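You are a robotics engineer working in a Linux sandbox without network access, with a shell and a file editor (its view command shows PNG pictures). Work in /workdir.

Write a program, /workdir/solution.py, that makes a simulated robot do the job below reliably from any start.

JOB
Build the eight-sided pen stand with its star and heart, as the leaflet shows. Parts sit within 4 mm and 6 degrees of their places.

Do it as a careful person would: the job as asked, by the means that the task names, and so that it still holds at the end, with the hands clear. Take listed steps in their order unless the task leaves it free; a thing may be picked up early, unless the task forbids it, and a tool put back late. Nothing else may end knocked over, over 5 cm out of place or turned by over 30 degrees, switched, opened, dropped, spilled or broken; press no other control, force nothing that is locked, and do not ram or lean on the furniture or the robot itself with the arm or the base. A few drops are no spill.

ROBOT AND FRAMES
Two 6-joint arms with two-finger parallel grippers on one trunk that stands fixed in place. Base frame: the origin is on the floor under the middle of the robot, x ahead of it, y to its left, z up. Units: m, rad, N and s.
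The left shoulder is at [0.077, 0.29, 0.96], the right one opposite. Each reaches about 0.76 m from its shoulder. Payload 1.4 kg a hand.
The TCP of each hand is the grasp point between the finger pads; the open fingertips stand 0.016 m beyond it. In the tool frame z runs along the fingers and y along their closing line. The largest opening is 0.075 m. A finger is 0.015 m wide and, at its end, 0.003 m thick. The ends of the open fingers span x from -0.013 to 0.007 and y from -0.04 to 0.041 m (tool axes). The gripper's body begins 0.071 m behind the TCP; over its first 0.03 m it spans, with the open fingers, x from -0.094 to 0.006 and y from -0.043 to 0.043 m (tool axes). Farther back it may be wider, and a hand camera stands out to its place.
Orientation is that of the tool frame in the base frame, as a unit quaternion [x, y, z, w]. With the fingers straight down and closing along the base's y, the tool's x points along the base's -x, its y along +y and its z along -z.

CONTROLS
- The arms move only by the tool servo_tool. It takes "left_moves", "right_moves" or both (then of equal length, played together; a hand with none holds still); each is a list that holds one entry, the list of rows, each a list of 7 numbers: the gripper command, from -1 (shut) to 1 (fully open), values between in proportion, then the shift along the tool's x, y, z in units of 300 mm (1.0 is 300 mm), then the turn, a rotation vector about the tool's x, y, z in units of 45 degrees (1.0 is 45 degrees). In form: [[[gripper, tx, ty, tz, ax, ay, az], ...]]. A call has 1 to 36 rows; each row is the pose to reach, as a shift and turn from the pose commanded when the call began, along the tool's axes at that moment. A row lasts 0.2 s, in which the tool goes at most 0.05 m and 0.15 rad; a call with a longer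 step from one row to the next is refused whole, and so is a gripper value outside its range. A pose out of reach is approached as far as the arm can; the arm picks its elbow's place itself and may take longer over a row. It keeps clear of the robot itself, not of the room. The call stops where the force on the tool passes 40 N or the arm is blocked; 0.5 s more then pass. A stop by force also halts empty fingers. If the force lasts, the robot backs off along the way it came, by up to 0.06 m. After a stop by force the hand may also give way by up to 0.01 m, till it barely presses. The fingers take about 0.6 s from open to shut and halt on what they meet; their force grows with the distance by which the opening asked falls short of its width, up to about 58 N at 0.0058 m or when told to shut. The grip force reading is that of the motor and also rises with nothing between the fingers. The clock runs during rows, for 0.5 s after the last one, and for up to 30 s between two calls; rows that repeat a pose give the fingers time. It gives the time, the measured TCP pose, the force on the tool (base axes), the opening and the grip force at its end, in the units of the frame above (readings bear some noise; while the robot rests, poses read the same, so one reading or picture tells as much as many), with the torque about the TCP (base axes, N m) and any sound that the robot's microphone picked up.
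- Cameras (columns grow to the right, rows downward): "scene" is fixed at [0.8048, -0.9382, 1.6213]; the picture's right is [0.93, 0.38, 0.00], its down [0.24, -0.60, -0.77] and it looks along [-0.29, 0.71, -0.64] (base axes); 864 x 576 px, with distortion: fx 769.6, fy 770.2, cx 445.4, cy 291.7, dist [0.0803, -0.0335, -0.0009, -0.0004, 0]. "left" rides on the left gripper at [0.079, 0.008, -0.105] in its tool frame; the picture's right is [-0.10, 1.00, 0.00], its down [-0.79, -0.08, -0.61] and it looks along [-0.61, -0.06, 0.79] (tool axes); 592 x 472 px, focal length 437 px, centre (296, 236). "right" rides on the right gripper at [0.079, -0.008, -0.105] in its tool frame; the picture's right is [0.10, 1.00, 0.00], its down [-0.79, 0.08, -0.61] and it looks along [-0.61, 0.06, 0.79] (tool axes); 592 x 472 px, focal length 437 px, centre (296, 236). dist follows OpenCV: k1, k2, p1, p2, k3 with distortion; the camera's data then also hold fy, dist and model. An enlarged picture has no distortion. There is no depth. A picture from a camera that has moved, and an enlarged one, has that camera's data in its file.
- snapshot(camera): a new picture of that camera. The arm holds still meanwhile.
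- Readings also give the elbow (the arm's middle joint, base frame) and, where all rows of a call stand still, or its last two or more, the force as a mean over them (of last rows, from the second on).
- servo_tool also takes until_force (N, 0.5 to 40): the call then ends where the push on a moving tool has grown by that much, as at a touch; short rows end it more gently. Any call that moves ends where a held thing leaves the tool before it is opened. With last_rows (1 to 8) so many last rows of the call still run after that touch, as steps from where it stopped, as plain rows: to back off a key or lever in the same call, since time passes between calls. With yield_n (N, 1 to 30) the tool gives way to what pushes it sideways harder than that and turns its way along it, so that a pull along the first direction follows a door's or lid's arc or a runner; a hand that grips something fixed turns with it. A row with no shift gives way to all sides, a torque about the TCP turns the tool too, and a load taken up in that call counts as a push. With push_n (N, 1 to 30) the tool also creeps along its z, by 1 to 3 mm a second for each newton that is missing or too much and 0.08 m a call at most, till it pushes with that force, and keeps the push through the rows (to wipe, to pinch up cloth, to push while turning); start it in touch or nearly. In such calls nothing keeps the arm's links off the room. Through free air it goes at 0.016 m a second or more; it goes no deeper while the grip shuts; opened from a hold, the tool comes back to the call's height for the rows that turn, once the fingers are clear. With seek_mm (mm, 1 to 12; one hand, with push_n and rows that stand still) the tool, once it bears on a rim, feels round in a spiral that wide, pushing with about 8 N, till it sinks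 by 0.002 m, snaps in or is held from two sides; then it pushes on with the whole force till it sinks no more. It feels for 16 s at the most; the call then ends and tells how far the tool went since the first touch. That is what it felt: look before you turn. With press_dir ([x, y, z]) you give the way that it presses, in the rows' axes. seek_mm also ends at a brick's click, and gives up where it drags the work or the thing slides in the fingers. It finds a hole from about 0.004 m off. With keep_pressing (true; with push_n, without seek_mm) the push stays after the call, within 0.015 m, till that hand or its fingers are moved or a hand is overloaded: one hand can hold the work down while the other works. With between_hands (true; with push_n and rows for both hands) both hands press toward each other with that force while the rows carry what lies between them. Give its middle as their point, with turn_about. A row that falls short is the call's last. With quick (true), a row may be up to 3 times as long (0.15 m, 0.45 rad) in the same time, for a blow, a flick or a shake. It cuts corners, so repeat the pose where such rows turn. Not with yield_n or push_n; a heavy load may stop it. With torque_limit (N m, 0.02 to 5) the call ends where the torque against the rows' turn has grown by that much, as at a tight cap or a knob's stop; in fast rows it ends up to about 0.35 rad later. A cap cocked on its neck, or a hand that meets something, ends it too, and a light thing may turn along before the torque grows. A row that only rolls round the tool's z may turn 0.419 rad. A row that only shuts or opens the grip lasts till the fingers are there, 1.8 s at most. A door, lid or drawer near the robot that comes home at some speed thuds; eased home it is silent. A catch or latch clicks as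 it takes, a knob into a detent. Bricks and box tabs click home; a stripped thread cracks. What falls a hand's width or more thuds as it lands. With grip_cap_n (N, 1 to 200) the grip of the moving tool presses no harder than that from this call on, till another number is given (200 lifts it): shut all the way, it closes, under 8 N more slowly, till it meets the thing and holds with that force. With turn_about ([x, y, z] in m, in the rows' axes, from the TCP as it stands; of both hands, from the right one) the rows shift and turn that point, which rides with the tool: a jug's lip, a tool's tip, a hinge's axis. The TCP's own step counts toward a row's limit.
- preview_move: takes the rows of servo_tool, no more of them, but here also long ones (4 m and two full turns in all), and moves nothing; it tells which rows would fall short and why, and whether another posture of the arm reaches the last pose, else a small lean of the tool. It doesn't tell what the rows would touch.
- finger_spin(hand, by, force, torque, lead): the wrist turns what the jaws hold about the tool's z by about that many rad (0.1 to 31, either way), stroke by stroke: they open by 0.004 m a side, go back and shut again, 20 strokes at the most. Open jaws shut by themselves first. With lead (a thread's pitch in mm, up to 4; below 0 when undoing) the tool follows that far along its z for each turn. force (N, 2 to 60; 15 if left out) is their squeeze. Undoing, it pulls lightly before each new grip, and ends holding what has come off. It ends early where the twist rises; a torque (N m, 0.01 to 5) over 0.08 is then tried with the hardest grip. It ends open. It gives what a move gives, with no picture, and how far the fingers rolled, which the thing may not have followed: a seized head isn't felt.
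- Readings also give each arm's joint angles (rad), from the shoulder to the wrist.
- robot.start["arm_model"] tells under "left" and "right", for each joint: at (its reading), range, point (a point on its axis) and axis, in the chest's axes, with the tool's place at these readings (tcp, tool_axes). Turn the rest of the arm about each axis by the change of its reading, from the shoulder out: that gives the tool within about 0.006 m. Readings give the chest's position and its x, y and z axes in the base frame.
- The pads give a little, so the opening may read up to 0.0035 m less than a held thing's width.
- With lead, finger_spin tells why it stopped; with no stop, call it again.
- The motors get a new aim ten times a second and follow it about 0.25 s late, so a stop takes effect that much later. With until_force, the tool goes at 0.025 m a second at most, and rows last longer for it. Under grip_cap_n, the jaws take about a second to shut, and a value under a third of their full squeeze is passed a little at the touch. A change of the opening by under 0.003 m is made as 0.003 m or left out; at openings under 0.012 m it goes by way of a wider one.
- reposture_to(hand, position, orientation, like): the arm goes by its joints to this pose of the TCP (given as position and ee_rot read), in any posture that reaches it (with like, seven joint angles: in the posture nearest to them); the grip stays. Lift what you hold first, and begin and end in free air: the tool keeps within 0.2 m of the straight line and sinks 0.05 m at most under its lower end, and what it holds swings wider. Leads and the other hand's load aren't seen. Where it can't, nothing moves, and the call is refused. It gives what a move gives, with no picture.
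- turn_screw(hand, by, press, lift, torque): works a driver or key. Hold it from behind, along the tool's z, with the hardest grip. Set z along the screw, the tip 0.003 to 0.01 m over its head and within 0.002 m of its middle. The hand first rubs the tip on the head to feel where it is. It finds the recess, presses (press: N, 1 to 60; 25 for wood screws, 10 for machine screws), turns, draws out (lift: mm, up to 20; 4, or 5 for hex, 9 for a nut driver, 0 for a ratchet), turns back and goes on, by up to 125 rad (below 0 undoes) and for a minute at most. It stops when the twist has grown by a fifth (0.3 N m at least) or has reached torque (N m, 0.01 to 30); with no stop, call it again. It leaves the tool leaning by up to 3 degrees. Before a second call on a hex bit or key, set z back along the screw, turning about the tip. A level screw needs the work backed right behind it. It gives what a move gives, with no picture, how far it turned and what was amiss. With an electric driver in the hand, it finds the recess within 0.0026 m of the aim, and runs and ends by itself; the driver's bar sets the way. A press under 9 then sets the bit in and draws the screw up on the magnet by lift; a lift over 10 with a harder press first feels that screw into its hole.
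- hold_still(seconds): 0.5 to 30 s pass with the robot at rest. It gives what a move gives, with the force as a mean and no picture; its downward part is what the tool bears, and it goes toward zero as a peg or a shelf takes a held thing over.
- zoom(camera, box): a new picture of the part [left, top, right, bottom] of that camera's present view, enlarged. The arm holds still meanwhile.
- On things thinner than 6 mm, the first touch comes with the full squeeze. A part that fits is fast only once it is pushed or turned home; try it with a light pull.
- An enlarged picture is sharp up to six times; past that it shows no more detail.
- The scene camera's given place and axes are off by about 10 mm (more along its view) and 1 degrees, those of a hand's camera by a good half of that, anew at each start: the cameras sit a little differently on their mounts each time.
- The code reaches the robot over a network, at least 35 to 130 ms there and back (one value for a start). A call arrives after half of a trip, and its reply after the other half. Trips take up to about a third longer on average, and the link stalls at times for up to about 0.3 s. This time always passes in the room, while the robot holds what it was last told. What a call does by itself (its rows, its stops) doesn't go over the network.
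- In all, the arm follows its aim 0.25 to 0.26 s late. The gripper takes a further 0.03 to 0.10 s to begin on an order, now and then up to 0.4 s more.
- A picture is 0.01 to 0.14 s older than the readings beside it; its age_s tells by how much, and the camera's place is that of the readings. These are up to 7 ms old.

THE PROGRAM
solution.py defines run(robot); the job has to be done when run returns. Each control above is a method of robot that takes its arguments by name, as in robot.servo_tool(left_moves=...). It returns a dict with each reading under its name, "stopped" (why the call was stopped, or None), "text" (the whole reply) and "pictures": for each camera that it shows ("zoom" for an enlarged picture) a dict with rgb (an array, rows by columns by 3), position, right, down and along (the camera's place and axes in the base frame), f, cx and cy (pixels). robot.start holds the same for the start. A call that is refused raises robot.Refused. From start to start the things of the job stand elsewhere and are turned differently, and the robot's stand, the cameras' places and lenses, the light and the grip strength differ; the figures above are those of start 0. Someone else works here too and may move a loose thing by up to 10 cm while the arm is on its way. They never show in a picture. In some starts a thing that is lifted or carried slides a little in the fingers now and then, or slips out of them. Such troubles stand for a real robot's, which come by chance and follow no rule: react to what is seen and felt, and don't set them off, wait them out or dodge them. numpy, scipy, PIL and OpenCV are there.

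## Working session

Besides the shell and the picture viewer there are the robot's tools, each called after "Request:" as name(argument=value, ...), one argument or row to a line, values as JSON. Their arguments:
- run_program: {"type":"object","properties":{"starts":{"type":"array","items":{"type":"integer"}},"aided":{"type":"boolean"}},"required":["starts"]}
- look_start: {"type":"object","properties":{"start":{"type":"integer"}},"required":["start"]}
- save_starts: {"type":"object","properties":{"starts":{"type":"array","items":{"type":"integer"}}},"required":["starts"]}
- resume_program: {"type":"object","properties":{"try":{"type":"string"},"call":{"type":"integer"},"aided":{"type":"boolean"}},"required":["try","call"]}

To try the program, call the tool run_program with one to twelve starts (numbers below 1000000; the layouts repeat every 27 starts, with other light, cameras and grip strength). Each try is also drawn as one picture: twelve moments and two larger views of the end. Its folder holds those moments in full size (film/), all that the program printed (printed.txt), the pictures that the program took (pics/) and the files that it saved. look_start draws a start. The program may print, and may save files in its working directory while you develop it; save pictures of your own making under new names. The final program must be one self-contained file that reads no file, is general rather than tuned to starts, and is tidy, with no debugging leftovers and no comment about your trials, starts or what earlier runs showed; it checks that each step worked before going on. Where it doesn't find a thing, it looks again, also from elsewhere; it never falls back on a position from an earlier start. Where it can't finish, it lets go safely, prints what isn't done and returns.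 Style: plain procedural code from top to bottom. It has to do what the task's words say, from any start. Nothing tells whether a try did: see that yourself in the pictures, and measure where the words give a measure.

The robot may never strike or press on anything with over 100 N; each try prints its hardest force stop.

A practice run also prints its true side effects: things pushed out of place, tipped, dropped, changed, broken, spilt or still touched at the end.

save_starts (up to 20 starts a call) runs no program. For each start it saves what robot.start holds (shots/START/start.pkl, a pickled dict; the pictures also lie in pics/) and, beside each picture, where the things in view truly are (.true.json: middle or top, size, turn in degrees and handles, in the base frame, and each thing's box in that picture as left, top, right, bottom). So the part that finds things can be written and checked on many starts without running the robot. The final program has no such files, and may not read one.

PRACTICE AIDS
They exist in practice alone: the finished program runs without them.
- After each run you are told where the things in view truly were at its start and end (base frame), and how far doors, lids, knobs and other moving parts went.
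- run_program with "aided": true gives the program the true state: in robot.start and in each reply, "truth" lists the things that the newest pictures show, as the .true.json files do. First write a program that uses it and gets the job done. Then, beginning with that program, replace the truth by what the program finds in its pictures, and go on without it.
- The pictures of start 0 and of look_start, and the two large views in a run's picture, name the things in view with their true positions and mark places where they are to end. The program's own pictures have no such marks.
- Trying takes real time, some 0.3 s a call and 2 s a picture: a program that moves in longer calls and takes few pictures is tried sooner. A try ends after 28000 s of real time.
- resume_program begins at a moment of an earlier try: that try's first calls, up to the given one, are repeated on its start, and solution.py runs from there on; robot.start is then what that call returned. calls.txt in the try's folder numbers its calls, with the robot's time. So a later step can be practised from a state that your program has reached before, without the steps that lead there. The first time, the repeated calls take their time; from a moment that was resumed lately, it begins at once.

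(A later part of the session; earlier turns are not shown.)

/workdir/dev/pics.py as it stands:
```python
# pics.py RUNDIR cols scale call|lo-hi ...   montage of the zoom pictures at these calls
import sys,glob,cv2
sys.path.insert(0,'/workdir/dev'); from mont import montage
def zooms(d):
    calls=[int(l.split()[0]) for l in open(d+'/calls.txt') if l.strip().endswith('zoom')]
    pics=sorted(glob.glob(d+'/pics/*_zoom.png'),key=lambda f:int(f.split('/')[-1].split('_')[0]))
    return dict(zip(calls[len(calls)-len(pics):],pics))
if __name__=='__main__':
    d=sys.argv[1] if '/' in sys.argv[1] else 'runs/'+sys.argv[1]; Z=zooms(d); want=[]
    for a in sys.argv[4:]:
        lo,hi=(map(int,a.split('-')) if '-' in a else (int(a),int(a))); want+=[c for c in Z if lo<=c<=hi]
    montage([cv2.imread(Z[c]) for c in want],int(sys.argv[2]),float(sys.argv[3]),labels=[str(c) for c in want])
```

```bash
cd /workdir && awk '/===== 9/,/#425/' runs/025_start43/log.txt | sed -n '/#35[0-9]/,/#420/p' | uniq | cut -c1-150 | sed -n '4,34p'; python3 dev/pics.py 025_start43 4 0.42 360-373
```

```text
#361   measure  [94.8 94.6 86.9] change (-2.2 0.5 2.5 | 0.2 0.1 -1.0) err [ 1.3 -0.   0.1] at (-5.2 23.5 25.3 | -1.6 5.3 -1.2)
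#365   measure  [95.8 94.9 67.4] change (-0.2 0.3 0.0 | 0.0 0.1 -0.0) err [ 0.8 -0.   0.5] at (-4.4 0.2 6.7 | -2.0 5.5 -0.3)
#365     offset [-4.4  0.2  6.7] F [ 1.7 -0.2  1.1]
#366     offset [-1.6 -0.7  0.4] F [0.2 0.3 4.6]
#367     offset [ 0.8 -1.  -3.2] F [-2.9  3.1  0. ]
#368     offset [  1.9  -0.2 -13.4] F [ 1.5 -1.7  1. ]
#370   measure  [96.  93.1 50. ] change (0.4 -0.1 0.0 | -0.0 -0.0 0.0) err [0.8 0.4 1.6] at (2.3 -0.3 -13.4 | 0.2 -0.3 0.1)
#370     offset [ 2.3 -0.3  2.6] F [ 1.5 -1.7  1. ]
#373   measure STUCK [96.2 92.7  0. ] change (0.0 0.0 0.0 | -0.0 0.0 -0.0) err [1.1 1.8 1.8] at (2.2 1.7 -13.2 | -0.0 -0.5 0.1)
#373 TROUBLE the green part is not where the left hand should hold it
#373 REGROUP
#378   refit base True 0.92 (-0.1 0.1 -0.0 | 0.0 0.0 0.1)
#382   measure  [95.2 95.9 83.3] change (-2.2 -0.4 -0.5 | -0.3 0.6 -0.8) err [ 1.3 -0.2  0.2] at (-2.5 20.8 24.4 | -2.5 5.3 -1.0)
#386   measure  [95.6 96.9 84.6] change (0.4 -0.0 0.0 | -0.0 0.1 -0.0) err [0.9 0.  1.6] at (-0.1 -0.9 10.8 | -2.0 4.7 -0.8)
#386     offset [-0.1 -0.9 10.8] F [ 4.1 -1.9  0.5]
#389   measure  [95.8 95.6 82.3] change (-0.0 -0.3 0.0 | -0.0 0.1 -0.0) err [ 0.8 -0.2  1.7] at (-0.1 -1.2 8.9 | -2.1 4.7 -0.7)
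#389     offset [-0.1 -1.2  8.9] F [ 3.7 -2.3  0. ]
#392   measure  [95.8 96.9 78.2] change (0.8 0.2 -0.0 | 0.0 -0.4 -0.0) err [ 0.7 -0.   1.3] at (-5.7 -1.0 4.5 | -1.9 5.3 -0.4)
#392     offset [-5.7 -1.   4.5] F [-2.5  3.2 -0.8]
#393     offset [-0.1 -0.9  0.3] F [-0.5  0.5  0.8]
#394     offset [ 1.4 -1.4 -2.7] F [-4.4  4.6  0. ]
#395     offset [ 2.5 -1.  -5. ] F [ 4.5 -4.   1. ]
#396     offset [  1.9  -1.2 -13.6] F [ 2.9 -3.1  0. ]
#398   measure  [96.3 96.1 52.9] change (0.5 0.1 -0.0 | 0.0 -0.1 0.0) err [1.5 0.5 1.3] at (2.3 -1.1 -13.6 | -0.1 -0.4 -0.3)
#398     offset [ 2.3 -1.1  2.4] F [ 2.9 -3.1  0. ]
#401   measure STUCK [96.  95.2  0. ] change (0.0 0.0 0.0 | 0.0 0.0 0.0) err [1.3 0.5 0.6] at (2.1 -1.1 -14.4 | -0.1 -0.4 -0.2)
#401 TROUBLE the green part is not where the left hand should hold it
#401 REGROUP
#406   refit base True 0.93 (-0.1 0.2 -0.0 | 0.0 0.0 0.2)
#410   measure  [94.8 94.1 89.3] change (-2.4 -0.4 0.4 | 0.0 1.0 -0.4) err [-0.2  0.2  1. ] at (-5.5 20.9 21.4 | -2.0 6.0 -0.6)
#414   measure  [95.6 96.  71.6] change (0.3 0.3 -0.0 | 0.0 -0.0 0.0) err [0.6 0.  1.6] at (-2.3 -0.9 8.8 | -2.0 4.8 -0.3)
```

View /workdir/tmp/m.png

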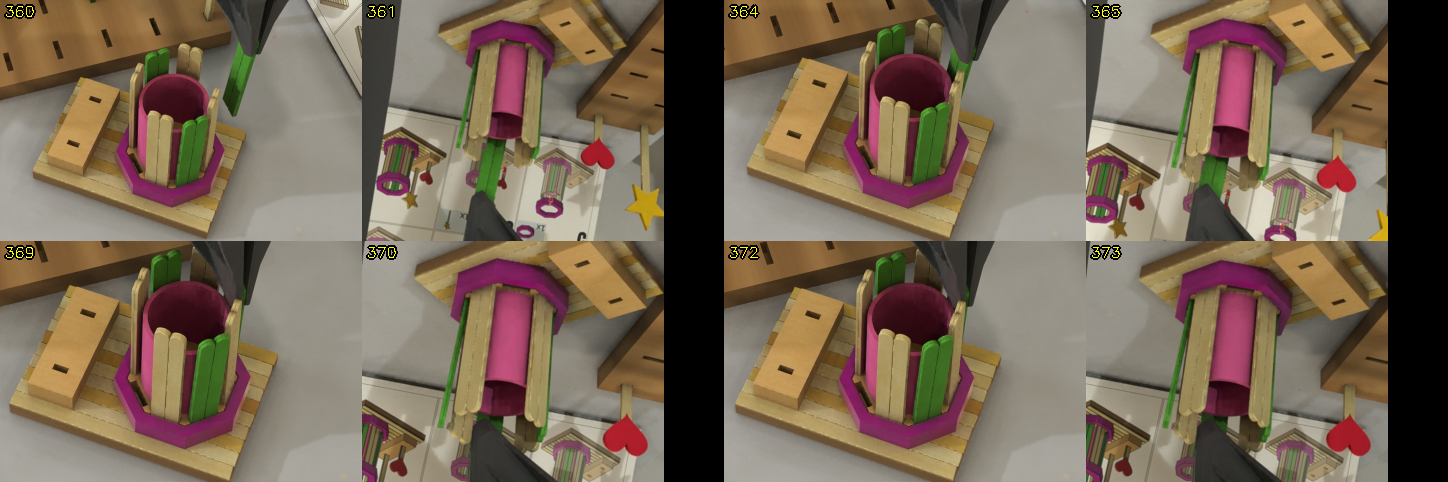

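```bash
cd /workdir && wc -l src/* && cat src/k_build*
```

```text
   69 src/a_geo.py
  100 src/b_shapes.py
  257 src/c_vision.py
   60 src/d_arm.py
  158 src/e_robot.py
  106 src/f_space.py
  142 src/g_look.py
   28 src/g_room.py
   70 src/h_start.py
  148 src/i_handle.py
  168 src/j_base.py
  220 src/k_build.py
    9 src/y_run.py
 1535 total


# ---------------------------------------------------------------- the leaflet's steps

MOUTH, SEAT_DEPTH, RIM_SEAT = 29.6 * MM, 16 * MM, 117 * MM
SLOTS = dict(star=shift(-78 * MM, 24 * MM, MOUTH), heart=shift(-78 * MM, -24 * MM, MOUTH))
SIDE_STEPS = (-0.4, -0.4, -1.4, 0.6, -0.4, -2.4, 1.6, -1.4, 0.6)


def pocket(angle):
    """The mouth of the pocket that lies in this direction (degrees) from the ring's middle, in the base's axes."""
    return turn(z=angle * DEG) @ shift(32.05 * MM, 0, MOUTH) @ turn(z=90 * DEG)


def target(hand, seat):
    """A place on the base, turned to suit the way that the hand holds its load."""
    arm = job.arms[hand]
    return facing(hand, arm.load, arm.hold, job.poses["base"] @ seat)


def offset_from(hand, seat):
    """Where the load is from a place on the base, in mm."""
    return (inv(target(hand, seat)) @ load_pose(hand))[:3, 3] / MM


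def slouch(name, seat):
    """Measures a part that was let go in its seat. Gives its pose, and how far (m) its middle lies from its place."""
    hand = "left" if job.kinds[name] in STICKS else "right"
    spread = [1 * MM, 1 * MM, 2 * MM, 3 * DEG, 3 * DEG, 1 * DEG] if hand == "left" else [4 * MM] * 3 + [3 * DEG] * 3
    seen = measure(hand, name, seat, 6 * MM, spread, seat)
    if seen is None:
        return None, np.inf
    middle = shift(z=points_of([(job.kinds[name], np.eye(4))])[:, 2].max() / 2)
    return seen, gap_between(seen @ middle, seat @ middle)[0] + max(lean_of(seen) - 5 * DEG, 0)


def centre_load(hand, seat):
    """Stands the load straight on the floor of its seat. Gives whether it is in that seat."""
    arm = job.arms[hand]
    for number in range(3):
        measure_load(hand, 2 * MM)
        foot = offset_from(hand, seat)
        top = inv(target(hand, seat)) @ load_pose(hand) @ shift(z=carry(inv(arm.hold), PAD)[2])
        if number == 2 or np.hypot(*foot[:2]) > 3.5 or (np.hypot(*top[:2, 3]) < 1.2 * MM and foot[2] < 1.5):
            return np.hypot(*foot[:2]) <= 3.5 and foot[2] < 6
        nudge(hand, tool_for(hand, lifted(target(hand, seat), -0.5 * MM)))


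def seat_load(hand, seat, width):
    """Lets go of the load in its seat and makes sure that it stays there. Gives False if it is not in the seat yet.

    An ornament that sags to one side as the fingers open is taken and straightened again.
    """
    arm, name = job.arms[hand], job.arms[hand].load
    for again in (True, True, False):
        if not centre_load(hand, seat):
            return False
        if name not in SLOTS or not again:
            break
        grip(hand, width)
        if slouch(name, target(hand, seat))[1] < 2 * MM:
            break
        grip(hand, 0)
    job.stands_in[name] = "base"
    let_go(hand, width, target(hand, seat))
    seen, far = slouch(name, job.poses[name])
    if seen is None:
        raise Stuck(f"the {job.kinds[name]} part is lost")
    if far > 3.9 * MM:
        job.poses[name] = seen
        raise Stuck(f"the {job.kinds[name]} part sits crooked")
    job.fitted.add(name)
    return True


def lower_onto(seat, free):
    """Lowers the right hand's load onto a seat, from the height (mm) at which it is free of it.

    Where it lands on an edge, it is stirred lightly: that draws staves that lean out into the rim.
    """
    def at(x, y, z):
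        return tool_for("right", target("right", seat) @ pose(np.array([x, y, z]) * MM))

    park("left")
    travel("right", raised("right", at(0, 0, free), 0.03, 0))
    measure_load("right", 8 * MM)
    for _ in range(6):
        settle("right", at(0, 0, free + 9))
        measure_load("right", 3 * MM)
        if np.hypot(*offset_from("right", seat)[:2]) > 2.5:
            continue
        step_through("right", at(0, 0, free - 5), pace=0.002)
        centre = np.zeros(2)
        for radius in (5, 7):
            offset = offset_from("right", seat)
            if offset[2] > free - 2:
                centre -= 0.7 * offset[:2]
                step_through("right", *[at(x, y, free - 4) for x, y in circle(radius, 8, centre)], at(*centre, free - 5))
        if offset_from("right", seat)[2] < free - 2:
            step_through("right", at(0, 0, -2), pace=0.002)
            measure_load("right", 3 * MM)
            if offset_from("right", seat)[2] < 3 and seat_load("right", seat, GRIPS[job.arms["right"].load][0] * MM):
                return
        step_through("right", lifted(tool("right"), 0.012))
    raise Stuck(f"the {job.arms['right'].load} does not go down on its seat")


def insert(mouth, way):
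    """Puts the foot of the left hand's load into a narrow hole, coming from one side of it (way).

    The part leans, lands with the low corner of its foot in the hole, and is pushed on till the rest follows.
    """
    _, half_width, lean, release = STICKS[job.kinds[job.arms["left"].load]]
    signs = np.array([np.sign(lean), way, 1])

    def at(x, y, z, leaning):
        low_corner = half_width * np.sin(leaning * abs(lean) * DEG)
        return tool_for("left", target("left", mouth) @ pose(signs * (x, y, z + low_corner) * MM)
                        @ turn(-way * leaning * 2 * DEG, leaning * lean * DEG, 0))

    def foot():
        return signs * offset_from("left", mouth)

    park("right")
    travel("left", raised("left", at(-3, 32, 0, 1), 0.026, 0))
    step_through("left", at(-3, 22, 20, 1))
    measure_load("left", 8 * MM)
    for side in SIDE_STEPS:
        step_through("left", at(-3, side + 7, 13, 1), pace=0.005)
        for _ in range(3):
            nudge("left", at(-3, side, 8, 1))
            measure_load("left", 3 * MM)
            if abs(foot()[0] + 3) < 2.5 and abs(foot()[1] - side) < 0.8:
                break
        nudge("left", at(-2.5, side, -3, 1))
        for push in (1.5, 4.5, 7.5):
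            if foot()[0] < 0.5 and foot()[2] > -3:
                step_through("left", at(push, side, -5, 0.9), pace=0.001)
        if foot()[2] > -3:
            step_through("left", at(1, side, -8, 0.6), pace=0.002)
        if foot()[2] < -2.5:
            step_through("left", at(0, 0, -10, 0.2), at(0, 0, -17, 0))
            if foot()[2] < -8 and seat_load("left", lifted(mouth, -SEAT_DEPTH), release * MM):
                return
            step_through("left", lifted(tool("left"), (2 - foot()[2]) * MM))
        step_through("left", at(-3, side, 10, 1), pace=0.004)
    raise Stuck(f"the {job.kinds[job.arms['left'].load]} part does not go into its hole")


def place_base():
    """Brings the base beside the holder, at the nearer of the two turns for the plain staves."""
    locate("base")
    job.turns = sorted(BLOCK_TURNS[:2], key=lambda block: gap_between(job.poses["base"], work_pose(block))[1]) + list(BLOCK_TURNS[2:])
    bring_base(job.turns[0])


def fit_liner():
    bring_base(job.turns[0])
    pick("right", ["liner"], job.poses["base"] @ shift(z=MOUTH))
    lower_onto(shift(z=MOUTH), 12)
    park("right")


def fit_stave(number):
    block, outward = job.turns[number // 2], (1, -1)[number % 2]
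    kind = "plain" if block % 90 == 0 else "green"
    mouth = pocket(90 * outward - block - 180)
    bring_base(block)
    names = [name for name in STAVES if job.kinds[name] == kind and name not in job.fitted]
    begun = [name for name in names if job.stands_in.get(name) != "holder"]
    pick("left", begun or names, job.poses["base"] @ lifted(mouth, -SEAT_DEPTH))
    insert(mouth, outward)


def fit_rim():
    park("left")
    bring_base(job.turns[-1])
    pick("right", ["rim"], job.poses["base"] @ shift(z=RIM_SEAT))
    lower_onto(shift(z=RIM_SEAT), 11)
    park("right")


def fit_ornament(name):
    locate("base")
    pick("left", [name], job.poses["base"] @ lifted(SLOTS[name], -SEAT_DEPTH))
    insert(SLOTS[name], -1)


STEPS = ([("the parts are found", survey, ()), ("the base is in reach", place_base, ()), ("the liner is on", fit_liner, ())]
         + [(f"stave {number + 1} is in", fit_stave, (number,)) for number in range(8)]
         + [("the rim is on", fit_rim, ()), ("the star is in", fit_ornament, ("star",)), ("the heart is in", fit_ornament, ("heart",))])


def regroup():
    """After a mishap: frees the hands and draws them back."""
    for hand, arm in job.arms.items():
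        if arm.load and opening(hand) < 0.4 * GRIPS[job.kinds[arm.load]][1] * MM:
            arm.load = None
        if not arm.load and arm.grip == -1:
            grip(hand, opening(hand) + 0.02)
        if tool(hand)[2, 3] < 0.95:
            here = tool(hand)
            step_through(hand, raised(hand, here, 0.025, 0), raised(hand, here, 0.05, 0), pace=0.006)
        send(hand, shaken(arm.sent))
        arm.aim = joints(hand)
        arm.sent = arm.aim + arm.sag
        park(hand)


def attempt(step, arguments):
    """Does a step, and again after a mishap. Gives whether it is done."""
    for number in range(4):
        try:
            if number:
                regroup()
            step(*arguments)
            return True
        except (Stuck, job.robot.Refused) as trouble:
            print("Trouble:", trouble)
    return False
```

```bash
cd /workdir && cat src/i_handle* src/y_run*
```

```text
# ---------------------------------------------------------------- taking hold, measuring what is held, letting go

PAD = np.array([-4.5, 0, 5.5]) * MM
# For each kind of thing: the opening to come down with, its width between the fingers (mm), and the squeeze (N).
GRIPS = dict(liner=(75, 56, 8), rim=(30, 13.5, 30), plain=(26, 3, 200), green=(26, 3, 200), star=(26, 4, 200), heart=(26, 4, 200))
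# For each part that goes into a hole: how high it is gripped, half its foot's width (mm), its lean on entering
# (degrees, forward), and the opening to let go with (mm).
STICKS = dict(plain=(107, 9.75, 5, 14), green=(107, 9.75, 5, 14), star=(112, 4.75, -10, 26), heart=(66, 4.75, -10, 22))


def pad_pose(point, heading, tilt):
    """As hand_pose, with the middle of the finger pads at the point."""
    return hand_pose(point, heading, tilt) @ pose(-PAD)


def load_pose(hand):
    return tool(hand) @ job.arms[hand].hold


def tool_for(hand, frame):
    """The tool pose that gives the load this pose."""
    return frame @ inv(job.arms[hand].hold)


def facing(hand, name, hold, spot):
    """The spot, turned as far as the thing's symmetry allows so that the hand points away from its shoulder."""
    period = PERIOD[job.kinds[name]]
    return spot @ turn(z=period * round(wrap(bearing(hand, spot[:3, 3]) - heading_of(spot @ inv(hold))) / period))


def upright(name):
    """The pose that a thing takes when the fingers close on it."""
    return about(2, yaw_of(job.poses[name]), job.poses[name][:3, 3])


def grasps_on(hand, name):
    """Tool poses in which to take a part, the best first."""
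    kind, frame = job.kinds[name], upright(name)
    way = bearing(hand, frame[:3, 3])
    if kind == "liner":
        return [pad_pose(carry(frame, (0, 0, 0.056 + 0.0003 * (tilt - 45))), way + swing * DEG, tilt * DEG)
                for tilt in range(45, 71, 5) for swing in (0, 20, -20, 40, -40)]
    if kind == "rim":
        frame = frame @ turn(z=45 * DEG * round(wrap(way - yaw_of(frame)) / (45 * DEG)))
        flats = [frame @ turn(z=swing * DEG) for swing in (0, 45, -45)]
        return [pad_pose(carry(flat, np.array([2.3, side * 33.3, 20]) * MM), yaw_of(flat), tilt * DEG)
                for flat in flats for tilt in (45, 50, 55) for side in (1, -1)]
    return [pad_pose(carry(frame, np.array([3, 0, STICKS[kind][0]]) * MM), yaw_of(frame), tilt * DEG) for tilt in range(35, 71, 5)]


def choose_grasp(hand, name, spot):
    """The grasp that is best clear and in reach both where the part is and where it is to go; None if there is none."""
    kind = job.kinds[name]
    width, lean = GRIPS[kind][0] * MM, STICKS[kind][2] * DEG if kind in STICKS else 0
    best, best_merit = None, 0
    for grasp in grasps_on(hand, name):
        hold = inv(grasp) @ upright(name)
        place = facing(hand, name, hold, spot)
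        poses = [grasp, lifted(grasp, 0.03), place @ inv(hold), lifted(place, 0.02) @ inv(hold),
                 lifted(place, 0.035) @ turn(y=lean) @ inv(hold)]
        slack = min(joints_for(hand, frame)[1] for frame in poses)
        gap = min(clearances(hand, poses[:2], width, [name]).min(),
                  clearances(hand, poses[2:], width, [name] + (group_of("base") if name in STAVES else [])).min())
        merit = min(slack, 0.02) + 2 * min(gap, 0.006)
        if slack > 6 * MM and gap > 2 * MM and merit > best_merit + 1 * MM:
            best, best_merit = grasp, merit
    return best


def pinch(hand, name, grasp, wide, width, force):
    """Comes down on a grasp with the fingers so wide, and shuts them; they have to stop at about this width."""
    support = job.stands_in.get(name, name)
    grip(hand, wide)
    travel(hand, raised(hand, grasp, 0.045, 0.03 if name == "liner" else 0.0))
    settle(hand, lifted(grasp, 0.026))
    before = job.poses[support]
    if not refit(support, 0.02) or gap_between(before, job.poses[support])[0] > 5 * MM:
        raise Stuck(f"the {job.kinds[support]} is not where it was")
    step_through(hand, grasp, pace=0.004)
    if gap_between(tool(hand), grasp)[0] > 3.5 * MM:
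        nudge(hand, grasp)
    if abs(grip(hand, 0, force, 4 if force > 10 else 8) - width) > max(2 * MM, 0.2 * width):
        raise Stuck(f"the {hand} hand missed the {job.kinds[name]}")


def pick(hand, names, spot):
    """Lifts one of these parts, held so that it can be put at the spot."""
    arm = job.arms[hand]
    if arm.load:
        return
    locate(job.stands_in.get(names[0], names[0]))
    name, grasp = next(((name, grasp) for name in names for grasp in [choose_grasp(hand, name, spot)] if grasp is not None), (None, None))
    if name is None:
        raise Stuck(f"the {hand} hand cannot reach the {job.kinds[names[0]]} part")
    wide, width, force = GRIPS[job.kinds[name]]
    pinch(hand, name, grasp, wide * MM, width * MM, force)
    off_centre = (inv(grasp) @ tool(hand))[1, 3]
    arm.load, arm.hold = name, shift(y=off_centre) @ inv(tool(hand)) @ upright(name)
    job.stands_in.pop(name, None)
    step_through(hand, lifted(grasp, 0.02), raised(hand, grasp, 0.04, 0), pace=0.006)


def stand_views(cameras, points, doubt, others):
    """Views of the base and these points, each matched to the base. The scene camera tells if the base has moved."""
    views = []
    for camera in cameras:
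        base = things_of(["base"])
        ring = carry(job.poses["base"], np.c_[circle(0.055, 8), np.full(8, 0.02)])
        view = look(camera, np.vstack([ring, points]), doubt + 6 * MM)
        if camera == "scene":
            motion, share = fit([view], base, others, reaches_for(2.5 * doubt), LEVEL)
            if share < 0.4:
                raise Stuck("the base is not where it was")
            displace(group_of("base"), motion)
        else:
            share = aim_camera(view, base, others, 8 * MM)
        if share >= 0.4:
            views.append(view)
    return views


def measure(hand, name, frame, doubt, spread, pivot):
    """Matches a part near a pose at the base, through the scene camera and that of the other hand. Gives its pose, or None."""
    part = [(job.kinds[name], frame)]
    views = stand_views(["scene", other_hand(hand)], points_of(part), doubt, things_of(standing("base", name)) + part)
    motion, share = best_fit(views, part, things_of(standing(name)), doubt, spread, pivot)
    return motion @ frame if share > 0.45 else None


def measure_load(hand, doubt):
    """Measures how the hand holds its load."""
    arm = job.arms[hand]
    spread = [doubt] * 3 + [doubt / 0.5, doubt / 0.06, doubt / 0.5]
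    seen = measure(hand, arm.load, load_pose(hand), doubt, spread, tool(hand) @ pose(PAD))
    if seen is None:
        raise Stuck(f"the {job.kinds[arm.load]} part is not where the {hand} hand should hold it")
    arm.hold = inv(tool(hand)) @ seen


def let_go(hand, width, place):
    """Opens the fingers, rises, and notes the load's place."""
    arm = job.arms[hand]
    here = tool(hand)
    job.poses[arm.load], arm.load = place, None
    grip(hand, width)
    step_through(hand, lifted(here, 0.02), raised(hand, here, 0.05, 0), pace=0.006)


def run(robot):
    begin(robot)
    for number, (_, step, arguments) in enumerate(STEPS):
        if not attempt(step, arguments):
            print("Not so:", "; ".join(aim for aim, _, _ in STEPS[number:]))
            break
    attempt(regroup, ())
```

```bash
cd /workdir && cat src/a_geo.py src/b_shapes.py src/c_vision.py
```

```text
from types import SimpleNamespace

import cv2
import numpy as np
from scipy.optimize import least_squares
from scipy.spatial import cKDTree
from scipy.spatial.transform import Rotation

MM = 0.001
DEG = np.pi / 180
UP = np.array([0.0, 0.0, 1.0])


# ---------------------------------------------------------------- poses

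def rot(vector):
    return Rotation.from_rotvec(vector).as_matrix()


def rotvec(matrix):
    return Rotation.from_matrix(matrix[:3, :3]).as_rotvec()


def pose(position=(0, 0, 0), axes=np.eye(3)):
    result = np.eye(4)
    result[:3, :3] = axes
    result[:3, 3] = position
    return result


def shift(x=0.0, y=0.0, z=0.0):
    return pose((x, y, z))


def turn(x=0.0, y=0.0, z=0.0):
    return pose(axes=rot((x, y, z)))


def lifted(frame, height):
    return shift(z=height) @ frame


def inv(frame):
    return np.linalg.inv(frame)


def carry(frame, points):
    return np.asarray(points) @ frame[:3, :3].T + frame[:3, 3]


def wrap(angle, period=2 * np.pi):
    return (angle + period / 2) % period - period / 2


def yaw_of(frame):
    return np.arctan2(frame[1, 0], frame[0, 0])


def heading_of(tool_pose):
    """The level direction in which the fingers lean."""
    return np.arctan2(-tool_pose[0, 1], tool_pose[1, 1])


def lean_of(frame):
    return np.arccos(np.clip(frame[2, 2], -1, 1))


def unit(vectors):
    return vectors / np.maximum(np.linalg.norm(vectors, axis=-1, keepdims=True), 1e-12)


# ---------------------------------------------------------------- shapes of the parts (outlines in mm)

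OTHER, DARK, MAGENTA, PINK, RED, WOOD, PALE, YELLOW, GREEN, STRIPED, EITHER = range(11)
SHOWS_AS = np.eye(11, dtype=np.float32)
SHOWS_AS[STRIPED, [WOOD, PALE, YELLOW]] = SHOWS_AS[EITHER, [PALE, GREEN]] = 1
SHOWS_AS[WOOD, PALE] = SHOWS_AS[PALE, WOOD] = 0.4
SHOWS_AS[MAGENTA, PINK] = 0.6
SHOWS_AS[PINK, MAGENTA] = SHOWS_AS[PINK, RED] = 0.2
STANDING = turn(x=90 * DEG)


def prism(outline, low, high, colour, frame=np.eye(4)):
    """A convex solid: its bounding planes, and points along its edges with their directions."""
    outline = np.asarray(outline, float) * MM
    low, high = low * MM, high * MM
    sides = np.roll(outline, -1, 0) - outline
    normals = unit(sides[:, ::-1] * [1, -1])
    normals *= np.sign(((outline - outline.mean(0)) * normals).sum())
    planes = np.r_[np.c_[normals, np.zeros(len(outline)), -(normals * outline).sum(1)],
                   [[0, 0, 1, -high], [0, 0, -1, low]]]
    edges = [(np.r_[corner, z], np.r_[side, 0]) for corner, side in zip(outline, sides) for z in (low, high)]
    edges += [(np.r_[corner, low], (high - low) * UP) for corner in outline]
    points, ways = [], []
    for start, way in edges:
        count = max(1, round(np.linalg.norm(way) / (2.5 * MM)))
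        points += [start + way * (k + 0.5) / count for k in range(count)]
        ways += [way] * count
    points = carry(frame, points)
    middle = (points.min(0) + points.max(0)) / 2
    return dict(planes=planes @ inv(frame), points=points, ways=unit(np.array(ways)) @ frame[:3, :3].T,
                middle=middle, radius=np.linalg.norm(points - middle, axis=1).max() + 2 * MM, colour=colour)


def box(x0, x1, y0, y1):
    return [(x0, y0), (x1, y0), (x1, y1), (x0, y1)]


def circle(radius, count=32, centre=(0, 0)):
    angles = (np.arange(count) + 0.5) * 2 * np.pi / count
    return np.c_[np.cos(angles), np.sin(angles)] * radius + centre


def octagon_wall(inner, outer, low, high, colour):
    slope = np.tan(22.5 * DEG)
    side = [(inner, -inner * slope), (outer, -outer * slope), (outer, outer * slope), (inner, inner * slope)]
    return [prism(side, low, high, colour, turn(z=k * 45 * DEG)) for k in range(8)]


def base_shape():
    """The origin lies on the table, under the middle of the ring; the block lies toward -x."""
    post = [(29.3, 10.15), (34.8, 10.15), (34.8, 14.41), (31.78, 17.43), (27.9, 13.54)]
    return ([prism(box(-104, 52, -52, 52), 0, 13.6, STRIPED), prism(box(-94, -62, -42, 42), 13.6, 29.6, WOOD),
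             prism(circle(29.3 / np.cos(22.5 * DEG), 8), 13.6, 29.6, WOOD),
             prism(circle(24.5, 16), 29.6, 37.8, WOOD), prism(circle(21.7, 16), 37.8, 41.4, WOOD)]
            + [prism(post, 13.6, 29.6, WOOD, turn(z=k * 45 * DEG)) for k in range(8)]
            + octagon_wall(34.8, 42, 13.6, 29.6, MAGENTA))


def stave_shape(colour, width=19.5, thick=4, length=114):
    """The origin is the middle of the foot; the faces look along y."""
    radius = width / 4
    angles = np.linspace(0, np.pi, 6)
    stick = np.r_[[(-radius, 0), (radius, 0)], np.c_[np.cos(angles), np.sin(angles)] * radius + (0, length - radius)]
    return [prism(stick + (side * radius, 0), -thick / 2, thick / 2, colour, STANDING) for side in (-1, 1)]


def star_shape():
    tips = [26.8 * np.array([np.sin(a), np.cos(a)]) for a in np.arange(5) * 72 * DEG]
    dips = [11.5 * np.array([np.sin(a), np.cos(a)]) for a in (np.arange(5) * 72 + 36) * DEG]
    return [prism(box(-4.75, 4.75, 0, 105), -1, 1, PALE, STANDING)] + [
        prism(np.array([(0, 0), dips[k - 1], tips[k], dips[k]]) + (0, 110.2), -2.5, 2.5, YELLOW, STANDING)
        for k in range(5)]


def heart_shape():
    lobe = np.array([(0, 42), (13, 54), (18.5, 62), (19.5, 68), (17, 74.5), (10, 77), (3.5, 74.5), (0, 69)])
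    return [prism(box(-4.75, 4.75, 0, 55), -1, 1, PALE, STANDING)] + [
        prism(lobe * (side, 1), -2.5, 2.5, RED, STANDING) for side in (-1, 1)]


SHAPES = dict(base=base_shape(), holder=[prism(box(-52, 52, -112, 112), 0, 20, WOOD)],
              liner=[prism(circle(28.05, 40), 0, 72, PINK)],
              rim=octagon_wall(26.5, 36, 11, 17.6, MAGENTA) + octagon_wall(36, 40, 0, 17.5, MAGENTA),
              plain=stave_shape(PALE), green=stave_shape(GREEN), stave=stave_shape(EITHER),
              star=star_shape(), heart=heart_shape())

TABLE = 0.74
HOLDER_SLOTS = [(x, y) for x in (27, -27) for y in (-92, -46, 0, 46)]
SLOUCH = turn(x=-2.7 * DEG)


def in_holder(x, y):
    return shift(x * MM, (y + 0.3) * MM, 6 * MM) @ SLOUCH


def full_holder(frame):
    return ([("holder", frame), ("star", frame @ in_holder(-30, 96)), ("heart", frame @ in_holder(30, 96))]
            + [("stave", frame @ in_holder(*slot)) for slot in HOLDER_SLOTS])


# ---------------------------------------------------------------- matching shapes with pictures
# A view holds a picture, its colour classes and its camera. A thing is a pair (kind, pose).

NEIGHBOURS = np.array([(x, y, 0) for x in (0, -8, 8) for y in (0, -6, 6, -12, 12)]) * MM
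WIDE = [6 * MM] * 3 + [1 * DEG, 6 * DEG, 1 * DEG]


def white_of(rgb):
    pixels = rgb.reshape(-1, 3).astype(np.float32)
    level = pixels.sum(1)
    return np.median(pixels[(level >= np.median(level)) & (pixels.max(1) < 252)], 0)


def make_view(picture, white):
    rgb = cv2.GaussianBlur(picture["rgb"].astype(np.float32), (0, 0), 0.7) / white
    hue, strength, light = cv2.split(cv2.cvtColor(rgb, cv2.COLOR_RGB2HSV))
    hue = (hue + 180) % 360 - 180
    classes = np.select(
        [(light < 0.12) | ((light < 0.45) & (strength < 0.3)), strength < 0.19, hue < -80, hue < -37, hue < -12,
         hue < 14, (hue > 43) & (hue < 60) & (strength > 0.7), hue < 38, hue < 68, hue < 150],
        [DARK, OTHER, OTHER, MAGENTA, PINK, RED, YELLOW, WOOD, PALE, GREEN], OTHER).astype(np.uint8)
    left, _, right = np.linalg.svd(np.c_[picture["right"], picture["down"], picture["along"]])
    return dict(rgb=rgb, classes=classes, f=picture["f"], centre=np.array([picture["cx"], picture["cy"]]) - 0.5,
                size=np.array(classes.shape[::-1]), camera=pose(picture["position"], left @ right))


def project(view, points):
    seen = carry(inv(view["camera"]), points)
    return view["centre"] + view["f"] * seen[..., :2] / np.maximum(seen[..., 2:], 0.005)


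def rays_of(view, pixels):
    flat = (pixels - view["centre"]) / view["f"]
    return unit(np.c_[flat, np.ones(len(flat))]) @ view["camera"][:3, :3].T


def within(view, pixels, margin=0):
    return ((pixels >= margin) & (pixels <= view["size"] - 1 - margin)).all(-1)


def classes_at(view, pixels):
    spot = np.clip(np.rint(pixels).astype(int), 0, view["size"] - 1)
    return view["classes"][spot[..., 1], spot[..., 0]]


def trace(view, pixels, things):
    """Distance, colour and number of the first thing that each pixel's ray meets."""
    rays = rays_of(view, pixels)
    depth, colour, owner = np.full(len(rays), np.inf), np.full(len(rays), OTHER), np.full(len(rays), -1)
    for number, (kind, frame) in enumerate(things):
        eye, ways = carry(inv(frame), view["camera"][:3, 3]), rays @ frame[:3, :3]
        for solid in SHAPES[kind]:
            middle = solid["middle"] - eye
            near = np.flatnonzero(ways @ middle > np.sqrt(max(middle @ middle - solid["radius"] ** 2, 0)))
            slope = ways[near] @ solid["planes"][:, :3].T + 1e-12
            reach = -(solid["planes"][:, :3] @ eye + solid["planes"][:, 3]) / slope
            enter, leave = np.where(slope < 0, reach, 0).max(1), np.where(slope > 0, reach, 9).min(1)
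            hit = (enter < leave) & (enter < depth[near])
            depth[near[hit]], colour[near[hit]], owner[near[hit]] = enter[hit], solid["colour"], number
    return depth, colour, owner


def outline_of(view, things, others):
    """Visible edge points of the things at which two colours meet, with those colours."""
    points = np.vstack([carry(frame, solid["points"]) for kind, frame in things for solid in SHAPES[kind]])
    ways = np.vstack([solid["ways"] @ frame[:3, :3].T for kind, frame in things for solid in SHAPES[kind]])
    pixels = project(view, points)
    keep = within(view, pixels, 2) & (classes_at(view, pixels) != DARK)
    points, ways, pixels = points[keep], ways[keep], pixels[keep]
    normals = unit(project(view, points + 1e-4 * ways) - pixels)[:, ::-1] * [1, -1]
    distance = np.linalg.norm(points - view["camera"][:3, 3], axis=1)
    step = normals * (0.06 * MM * view["f"] / distance)[:, None]
    depth, colour, _ = (x.reshape(2, -1) for x in trace(view, np.r_[pixels - step, pixels + step], things + others))
    keep = (colour[0] != colour[1]) & (np.abs(depth.min(0) - distance) < 4.5 * MM)
    return points[keep], normals[keep], colour[0, keep], colour[1, keep]


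def find_edges(view, outline, reach):
    """Looks across each edge point for the change between its two colours. Gives offsets and weights."""
    points, normals, before, after = outline
    step = max(0.5, reach / 20)
    gap = max(2, round(2 / step))
    count = int(reach / step) + 3 * gap
    offsets = np.arange(-count, count + 1) * step
    spots = (project(view, points)[:, None] + offsets[None, :, None] * normals[:, None]).astype(np.float32)
    seen = classes_at(view, spots)
    first, second = SHOWS_AS[before[:, None], seen], SHOWS_AS[after[:, None], seen]
    lit = seen != DARK
    first, second = (np.where((before == OTHER)[:, None], np.maximum(first, 0.6 * lit * (second == 0)), first),
                     np.where((after == OTHER)[:, None], np.maximum(second, 0.6 * lit * (first == 0)), second))
    fits = (np.roll(first, gap, 1) + np.roll(first, 2 * gap, 1)) * (np.roll(second, -gap, 1) + np.roll(second, -2 * gap, 1)) / 4
    colours = cv2.remap(view["rgb"], spots[..., 0], spots[..., 1], cv2.INTER_LINEAR, borderMode=cv2.BORDER_REPLICATE)
    slope = np.linalg.norm(np.roll(colours, -2, 1) - np.roll(colours, 2, 1), axis=2)
    peak = (slope >= np.roll(slope, 1, 1)) & (slope > np.roll(slope, -1, 1)) & (np.abs(offsets) <= reach)
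    score = peak * fits * np.minimum(slope / 0.15, 1) * np.sqrt(slope) * np.exp(-0.7 * (offsets / reach) ** 2)
    rows, best = np.arange(len(points)), np.clip(score.argmax(1), 1, len(offsets) - 2)
    a, b, c = slope[rows, best - 1], slope[rows, best], slope[rows, best + 1]
    found = offsets[best] + step * np.clip(0.5 * (a - c) / np.minimum(a - 2 * b + c, -1e-6), -1, 1)
    return found, (score[rows, best] > 0) * fits[rows, best] * np.minimum(b / 0.1, 1)


def fit(views, things, others, reaches, spread, pivot=None):
    """Moves the things as one body till their edges match the views.

    Reaches are the search widths of the rounds, in m; spread is how far the pivot, or else the first thing, may be off
    (three shifts, three turns, in its own axes). Gives the motion and the share of edge points that match.
    """
    origin, change = things[0][1] if pivot is None else pivot, np.zeros(6)
    shares = []
    for reach in reaches:
        here = origin @ pose(change[:3], rot(change[3:]))
        slopes, errors, weights, widths = [np.zeros((0, 6))], [[]], [[]], [[]]
        for view in views:
            outline = outline_of(view, moved(here @ inv(origin), things), others)
            points, normals = outline[:2]
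            if len(points) < 4:
                continue
            pixels = project(view, points)
            scale = view["f"] / np.linalg.norm(points - view["camera"][:3, 3], axis=1).mean()
            found, weight = find_edges(view, outline, max(reach * scale, 1.5))
            nudges = [origin @ pose(x[:3], rot(x[3:])) @ inv(here) for x in change + 1e-5 * np.eye(6)]
            slopes.append(np.array([((project(view, carry(nudge, points)) - pixels) * normals).sum(1)
                                    for nudge in nudges]).T / (1e-5 * scale))
            errors.append(found / scale)
            weights.append(weight)
            widths.append(np.full(len(points), max(reach / 4, 0.4 / scale)))
        slopes, errors, weights, widths = (np.concatenate(x) for x in (slopes, errors, weights, widths))
        if (weights > 0).sum() < 8:
            return np.eye(4), 0.0
        step, stiffness = np.zeros(6), 1 / np.square(spread)
        for softness in (4, 2, 1, 1, 1, 1):
            trust = weights / (1 + ((errors - slopes @ step) / (softness * widths)) ** 2) ** 2 / (3 * widths) ** 2
            step = np.linalg.solve(slopes.T * trust @ slopes + np.diag(stiffness), slopes.T @ (trust * errors) - stiffness * change)
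        change += step
        shares.append(np.mean((weights > 0.1) & (np.abs(errors - slopes @ step) < 2.5 * widths)))
    return origin @ pose(change[:3], rot(change[3:])) @ inv(origin), max(shares[-3:])


def agreement(views, things, others):
    """How many edge points of the things match the views, less half of those that don't."""
    matches = [find_edges(view, outline, max(MM * view["f"] / distance_to(view, things), 1.5))[1] > 0.1
               for view in views for outline in [outline_of(view, things, others)] if len(outline[0])]
    return sum(match.sum() - 0.5 * (~match).sum() for match in matches)


def best_fit(views, things, others, doubt, spread, pivot):
    """As fit; where the doubt is wide and the match poor, it is tried from places round about as well."""
    best = fit(views, things, others, reaches_for(2.5 * doubt), spread, pivot)
    if doubt < 4 * MM or best[1] > 0.9:
        return best
    to_beat = 1.15 * agreement(views, moved(best[0], things), others) + 12
    for offset in NEIGHBOURS:
        step = pose(things[0][1][:3, :3] @ offset)
        motion, share = fit(views, moved(step, things), others, reaches_for(0.02), np.maximum(spread, WIDE), step @ pivot)
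        merit = agreement(views, moved(motion @ step, things), others)
        if merit > to_beat:
            best, to_beat = (motion @ step, share), merit
    return best


def points_of(things, every=5):
    return np.vstack([carry(frame, solid["points"][::every]) for kind, frame in things for solid in SHAPES[kind]])


def slide(view, things, others, reach):
    """The shift in pixels, up to reach, that lays the things' colours best over the picture, and its merit."""
    corners = project(view, points_of(things))
    low, high = np.maximum(corners.min(0), -reach), np.minimum(corners.max(0), view["size"] + reach)
    if (high - low).min() < 4:
        return np.zeros(2), 0.0
    cell = max(1.5, np.sqrt(np.prod(high - low)) / 70)
    low, high = low - 3 * cell, high + 3 * cell
    grid = np.stack(np.meshgrid(np.arange(low[0], high[0], cell), np.arange(low[1], high[1], cell)), -1)
    _, colour, owner = (x.reshape(grid.shape[:2]) for x in trace(view, grid.reshape(-1, 2), things + others))
    own = (owner >= 0) & (owner < len(things))
    count = int(reach / cell) + 1
    wide = np.stack(np.meshgrid(*(low[i] + cell * np.arange(-count, grid.shape[1 - i] + count) for i in (0, 1))), -1)
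    seen, valid = classes_at(view, wide), within(view, wide)
    score, full = np.zeros((2 * count + 1, 2 * count + 1), np.float32), 1e-6
    for wanted in np.unique(colour[own]):
        mask = own & (colour == wanted)
        unlike = (cv2.dilate(mask.astype(np.uint8), np.ones((7, 7))) > 0) & (SHOWS_AS[colour] @ SHOWS_AS[wanted] < 0.9)
        template = (mask - 0.6 * unlike * min(1, mask.sum() / max(unlike.sum(), 1))) / np.sqrt(mask.sum() + 30)
        shown = np.where(valid & (seen != DARK), SHOWS_AS[wanted, seen], 0.3)
        score += cv2.matchTemplate(shown.astype(np.float32), template.astype(np.float32), cv2.TM_CCORR)
        full += template[mask].sum()
    offsets = np.stack(np.meshgrid(*[np.arange(-count, count + 1) * cell] * 2), -1)
    best = np.unravel_index((score - 0.05 * full * np.square(offsets / reach).sum(-1)).argmax(), score.shape)
    return offsets[best], score[best] / full


def distance_to(view, things):
    return np.linalg.norm(np.mean([frame[:3, 3] for _, frame in things], 0) - view["camera"][:3, 3])


def reaches_for(doubt):
    return [r * MM for r in (12, 8, 6, 4, 3, 2, 1.2, 0.8) if r * MM <= max(doubt / 2.5, 3 * MM)]


def on_level(view, pixel, height):
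    ray, eye = rays_of(view, np.array([pixel]))[0], view["camera"][:3, 3]
    return eye + ray * (height - eye[2]) / min(ray[2], -0.05)


def moved(motion, things):
    return [(kind, motion @ frame) for kind, frame in things]


def slide_level(view, things, others, doubt):
    """The level shift, up to doubt (m), that lays the things best over the picture, and its merit."""
    offset, merit = slide(view, things, others, doubt * view["f"] / distance_to(view, things))
    middle = things[0][1][:3, 3]
    return pose(on_level(view, project(view, middle) + offset, middle[2]) - middle), merit


def aim_camera(view, things, others, doubt):
    """Corrects the view's camera, which may be off by doubt (m, at the things), so that the things match."""
    if doubt > 4 * MM:
        x, y = slide(view, things, others, doubt * view["f"] / distance_to(view, things))[0] / view["f"]
        view["camera"] = view["camera"] @ turn(y, -x, 0)
    motion, share = fit([view], things, others, reaches_for(doubt), [doubt] * 3 + [min(doubt / 0.3, 4 * DEG)] * 3)
    view["camera"] = inv(motion) @ view["camera"]
    return share


def patches_of(view, colour, span, others):
    """The pixels round which a colour, as far as the other things don't explain it, is densest over a span (m)."""
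    shown = SHOWS_AS[colour, view["classes"]]
    rows, columns = np.nonzero(shown)
    shown[rows, columns] *= trace(view, np.c_[columns, rows], others)[2] < 0
    blur = span * view["f"] / 6
    density = cv2.GaussianBlur(shown, (0, 0), blur)
    while density.max() > 0.1:
        pixel = np.unravel_index(density.argmax(), density.shape)[::-1]
        cv2.circle(density, [int(x) for x in pixel], int(4 * blur), 0, -1)
        yield pixel


def search(view, things, others, colour, period):
    """Tries things that rest on a level at every patch of a colour. Gives the motions, the likeliest first."""
    own = np.vstack([carry(frame, solid["points"]) for kind, frame in things for solid in SHAPES[kind]
                     if solid["colour"] == colour])
    middle, span = own.mean(0), np.ptp(own, axis=0)[:2].max()
    tries = []
    for pixel in patches_of(view, colour, min(span, 0.09), others):
        spot = on_level(view, pixel, middle[2])
        if spot[0] < 0.2 or np.hypot(*spot[:2]) > 0.9:
            continue
        turns = []
        for angle in np.arange(0, period, min(15 * DEG, 0.03 / span)):
            motion = pose(spot) @ turn(z=angle) @ pose(-middle)
            step, merit = slide_level(view, moved(motion, things), others, max(0.4 * span, 0.05))
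            turns.append((merit, step @ motion))
        tries.append(max(turns, key=lambda entry: entry[0]))
    return [motion for merit, motion in sorted(tries, key=lambda entry: -entry[0]) if merit > 0.3]
```

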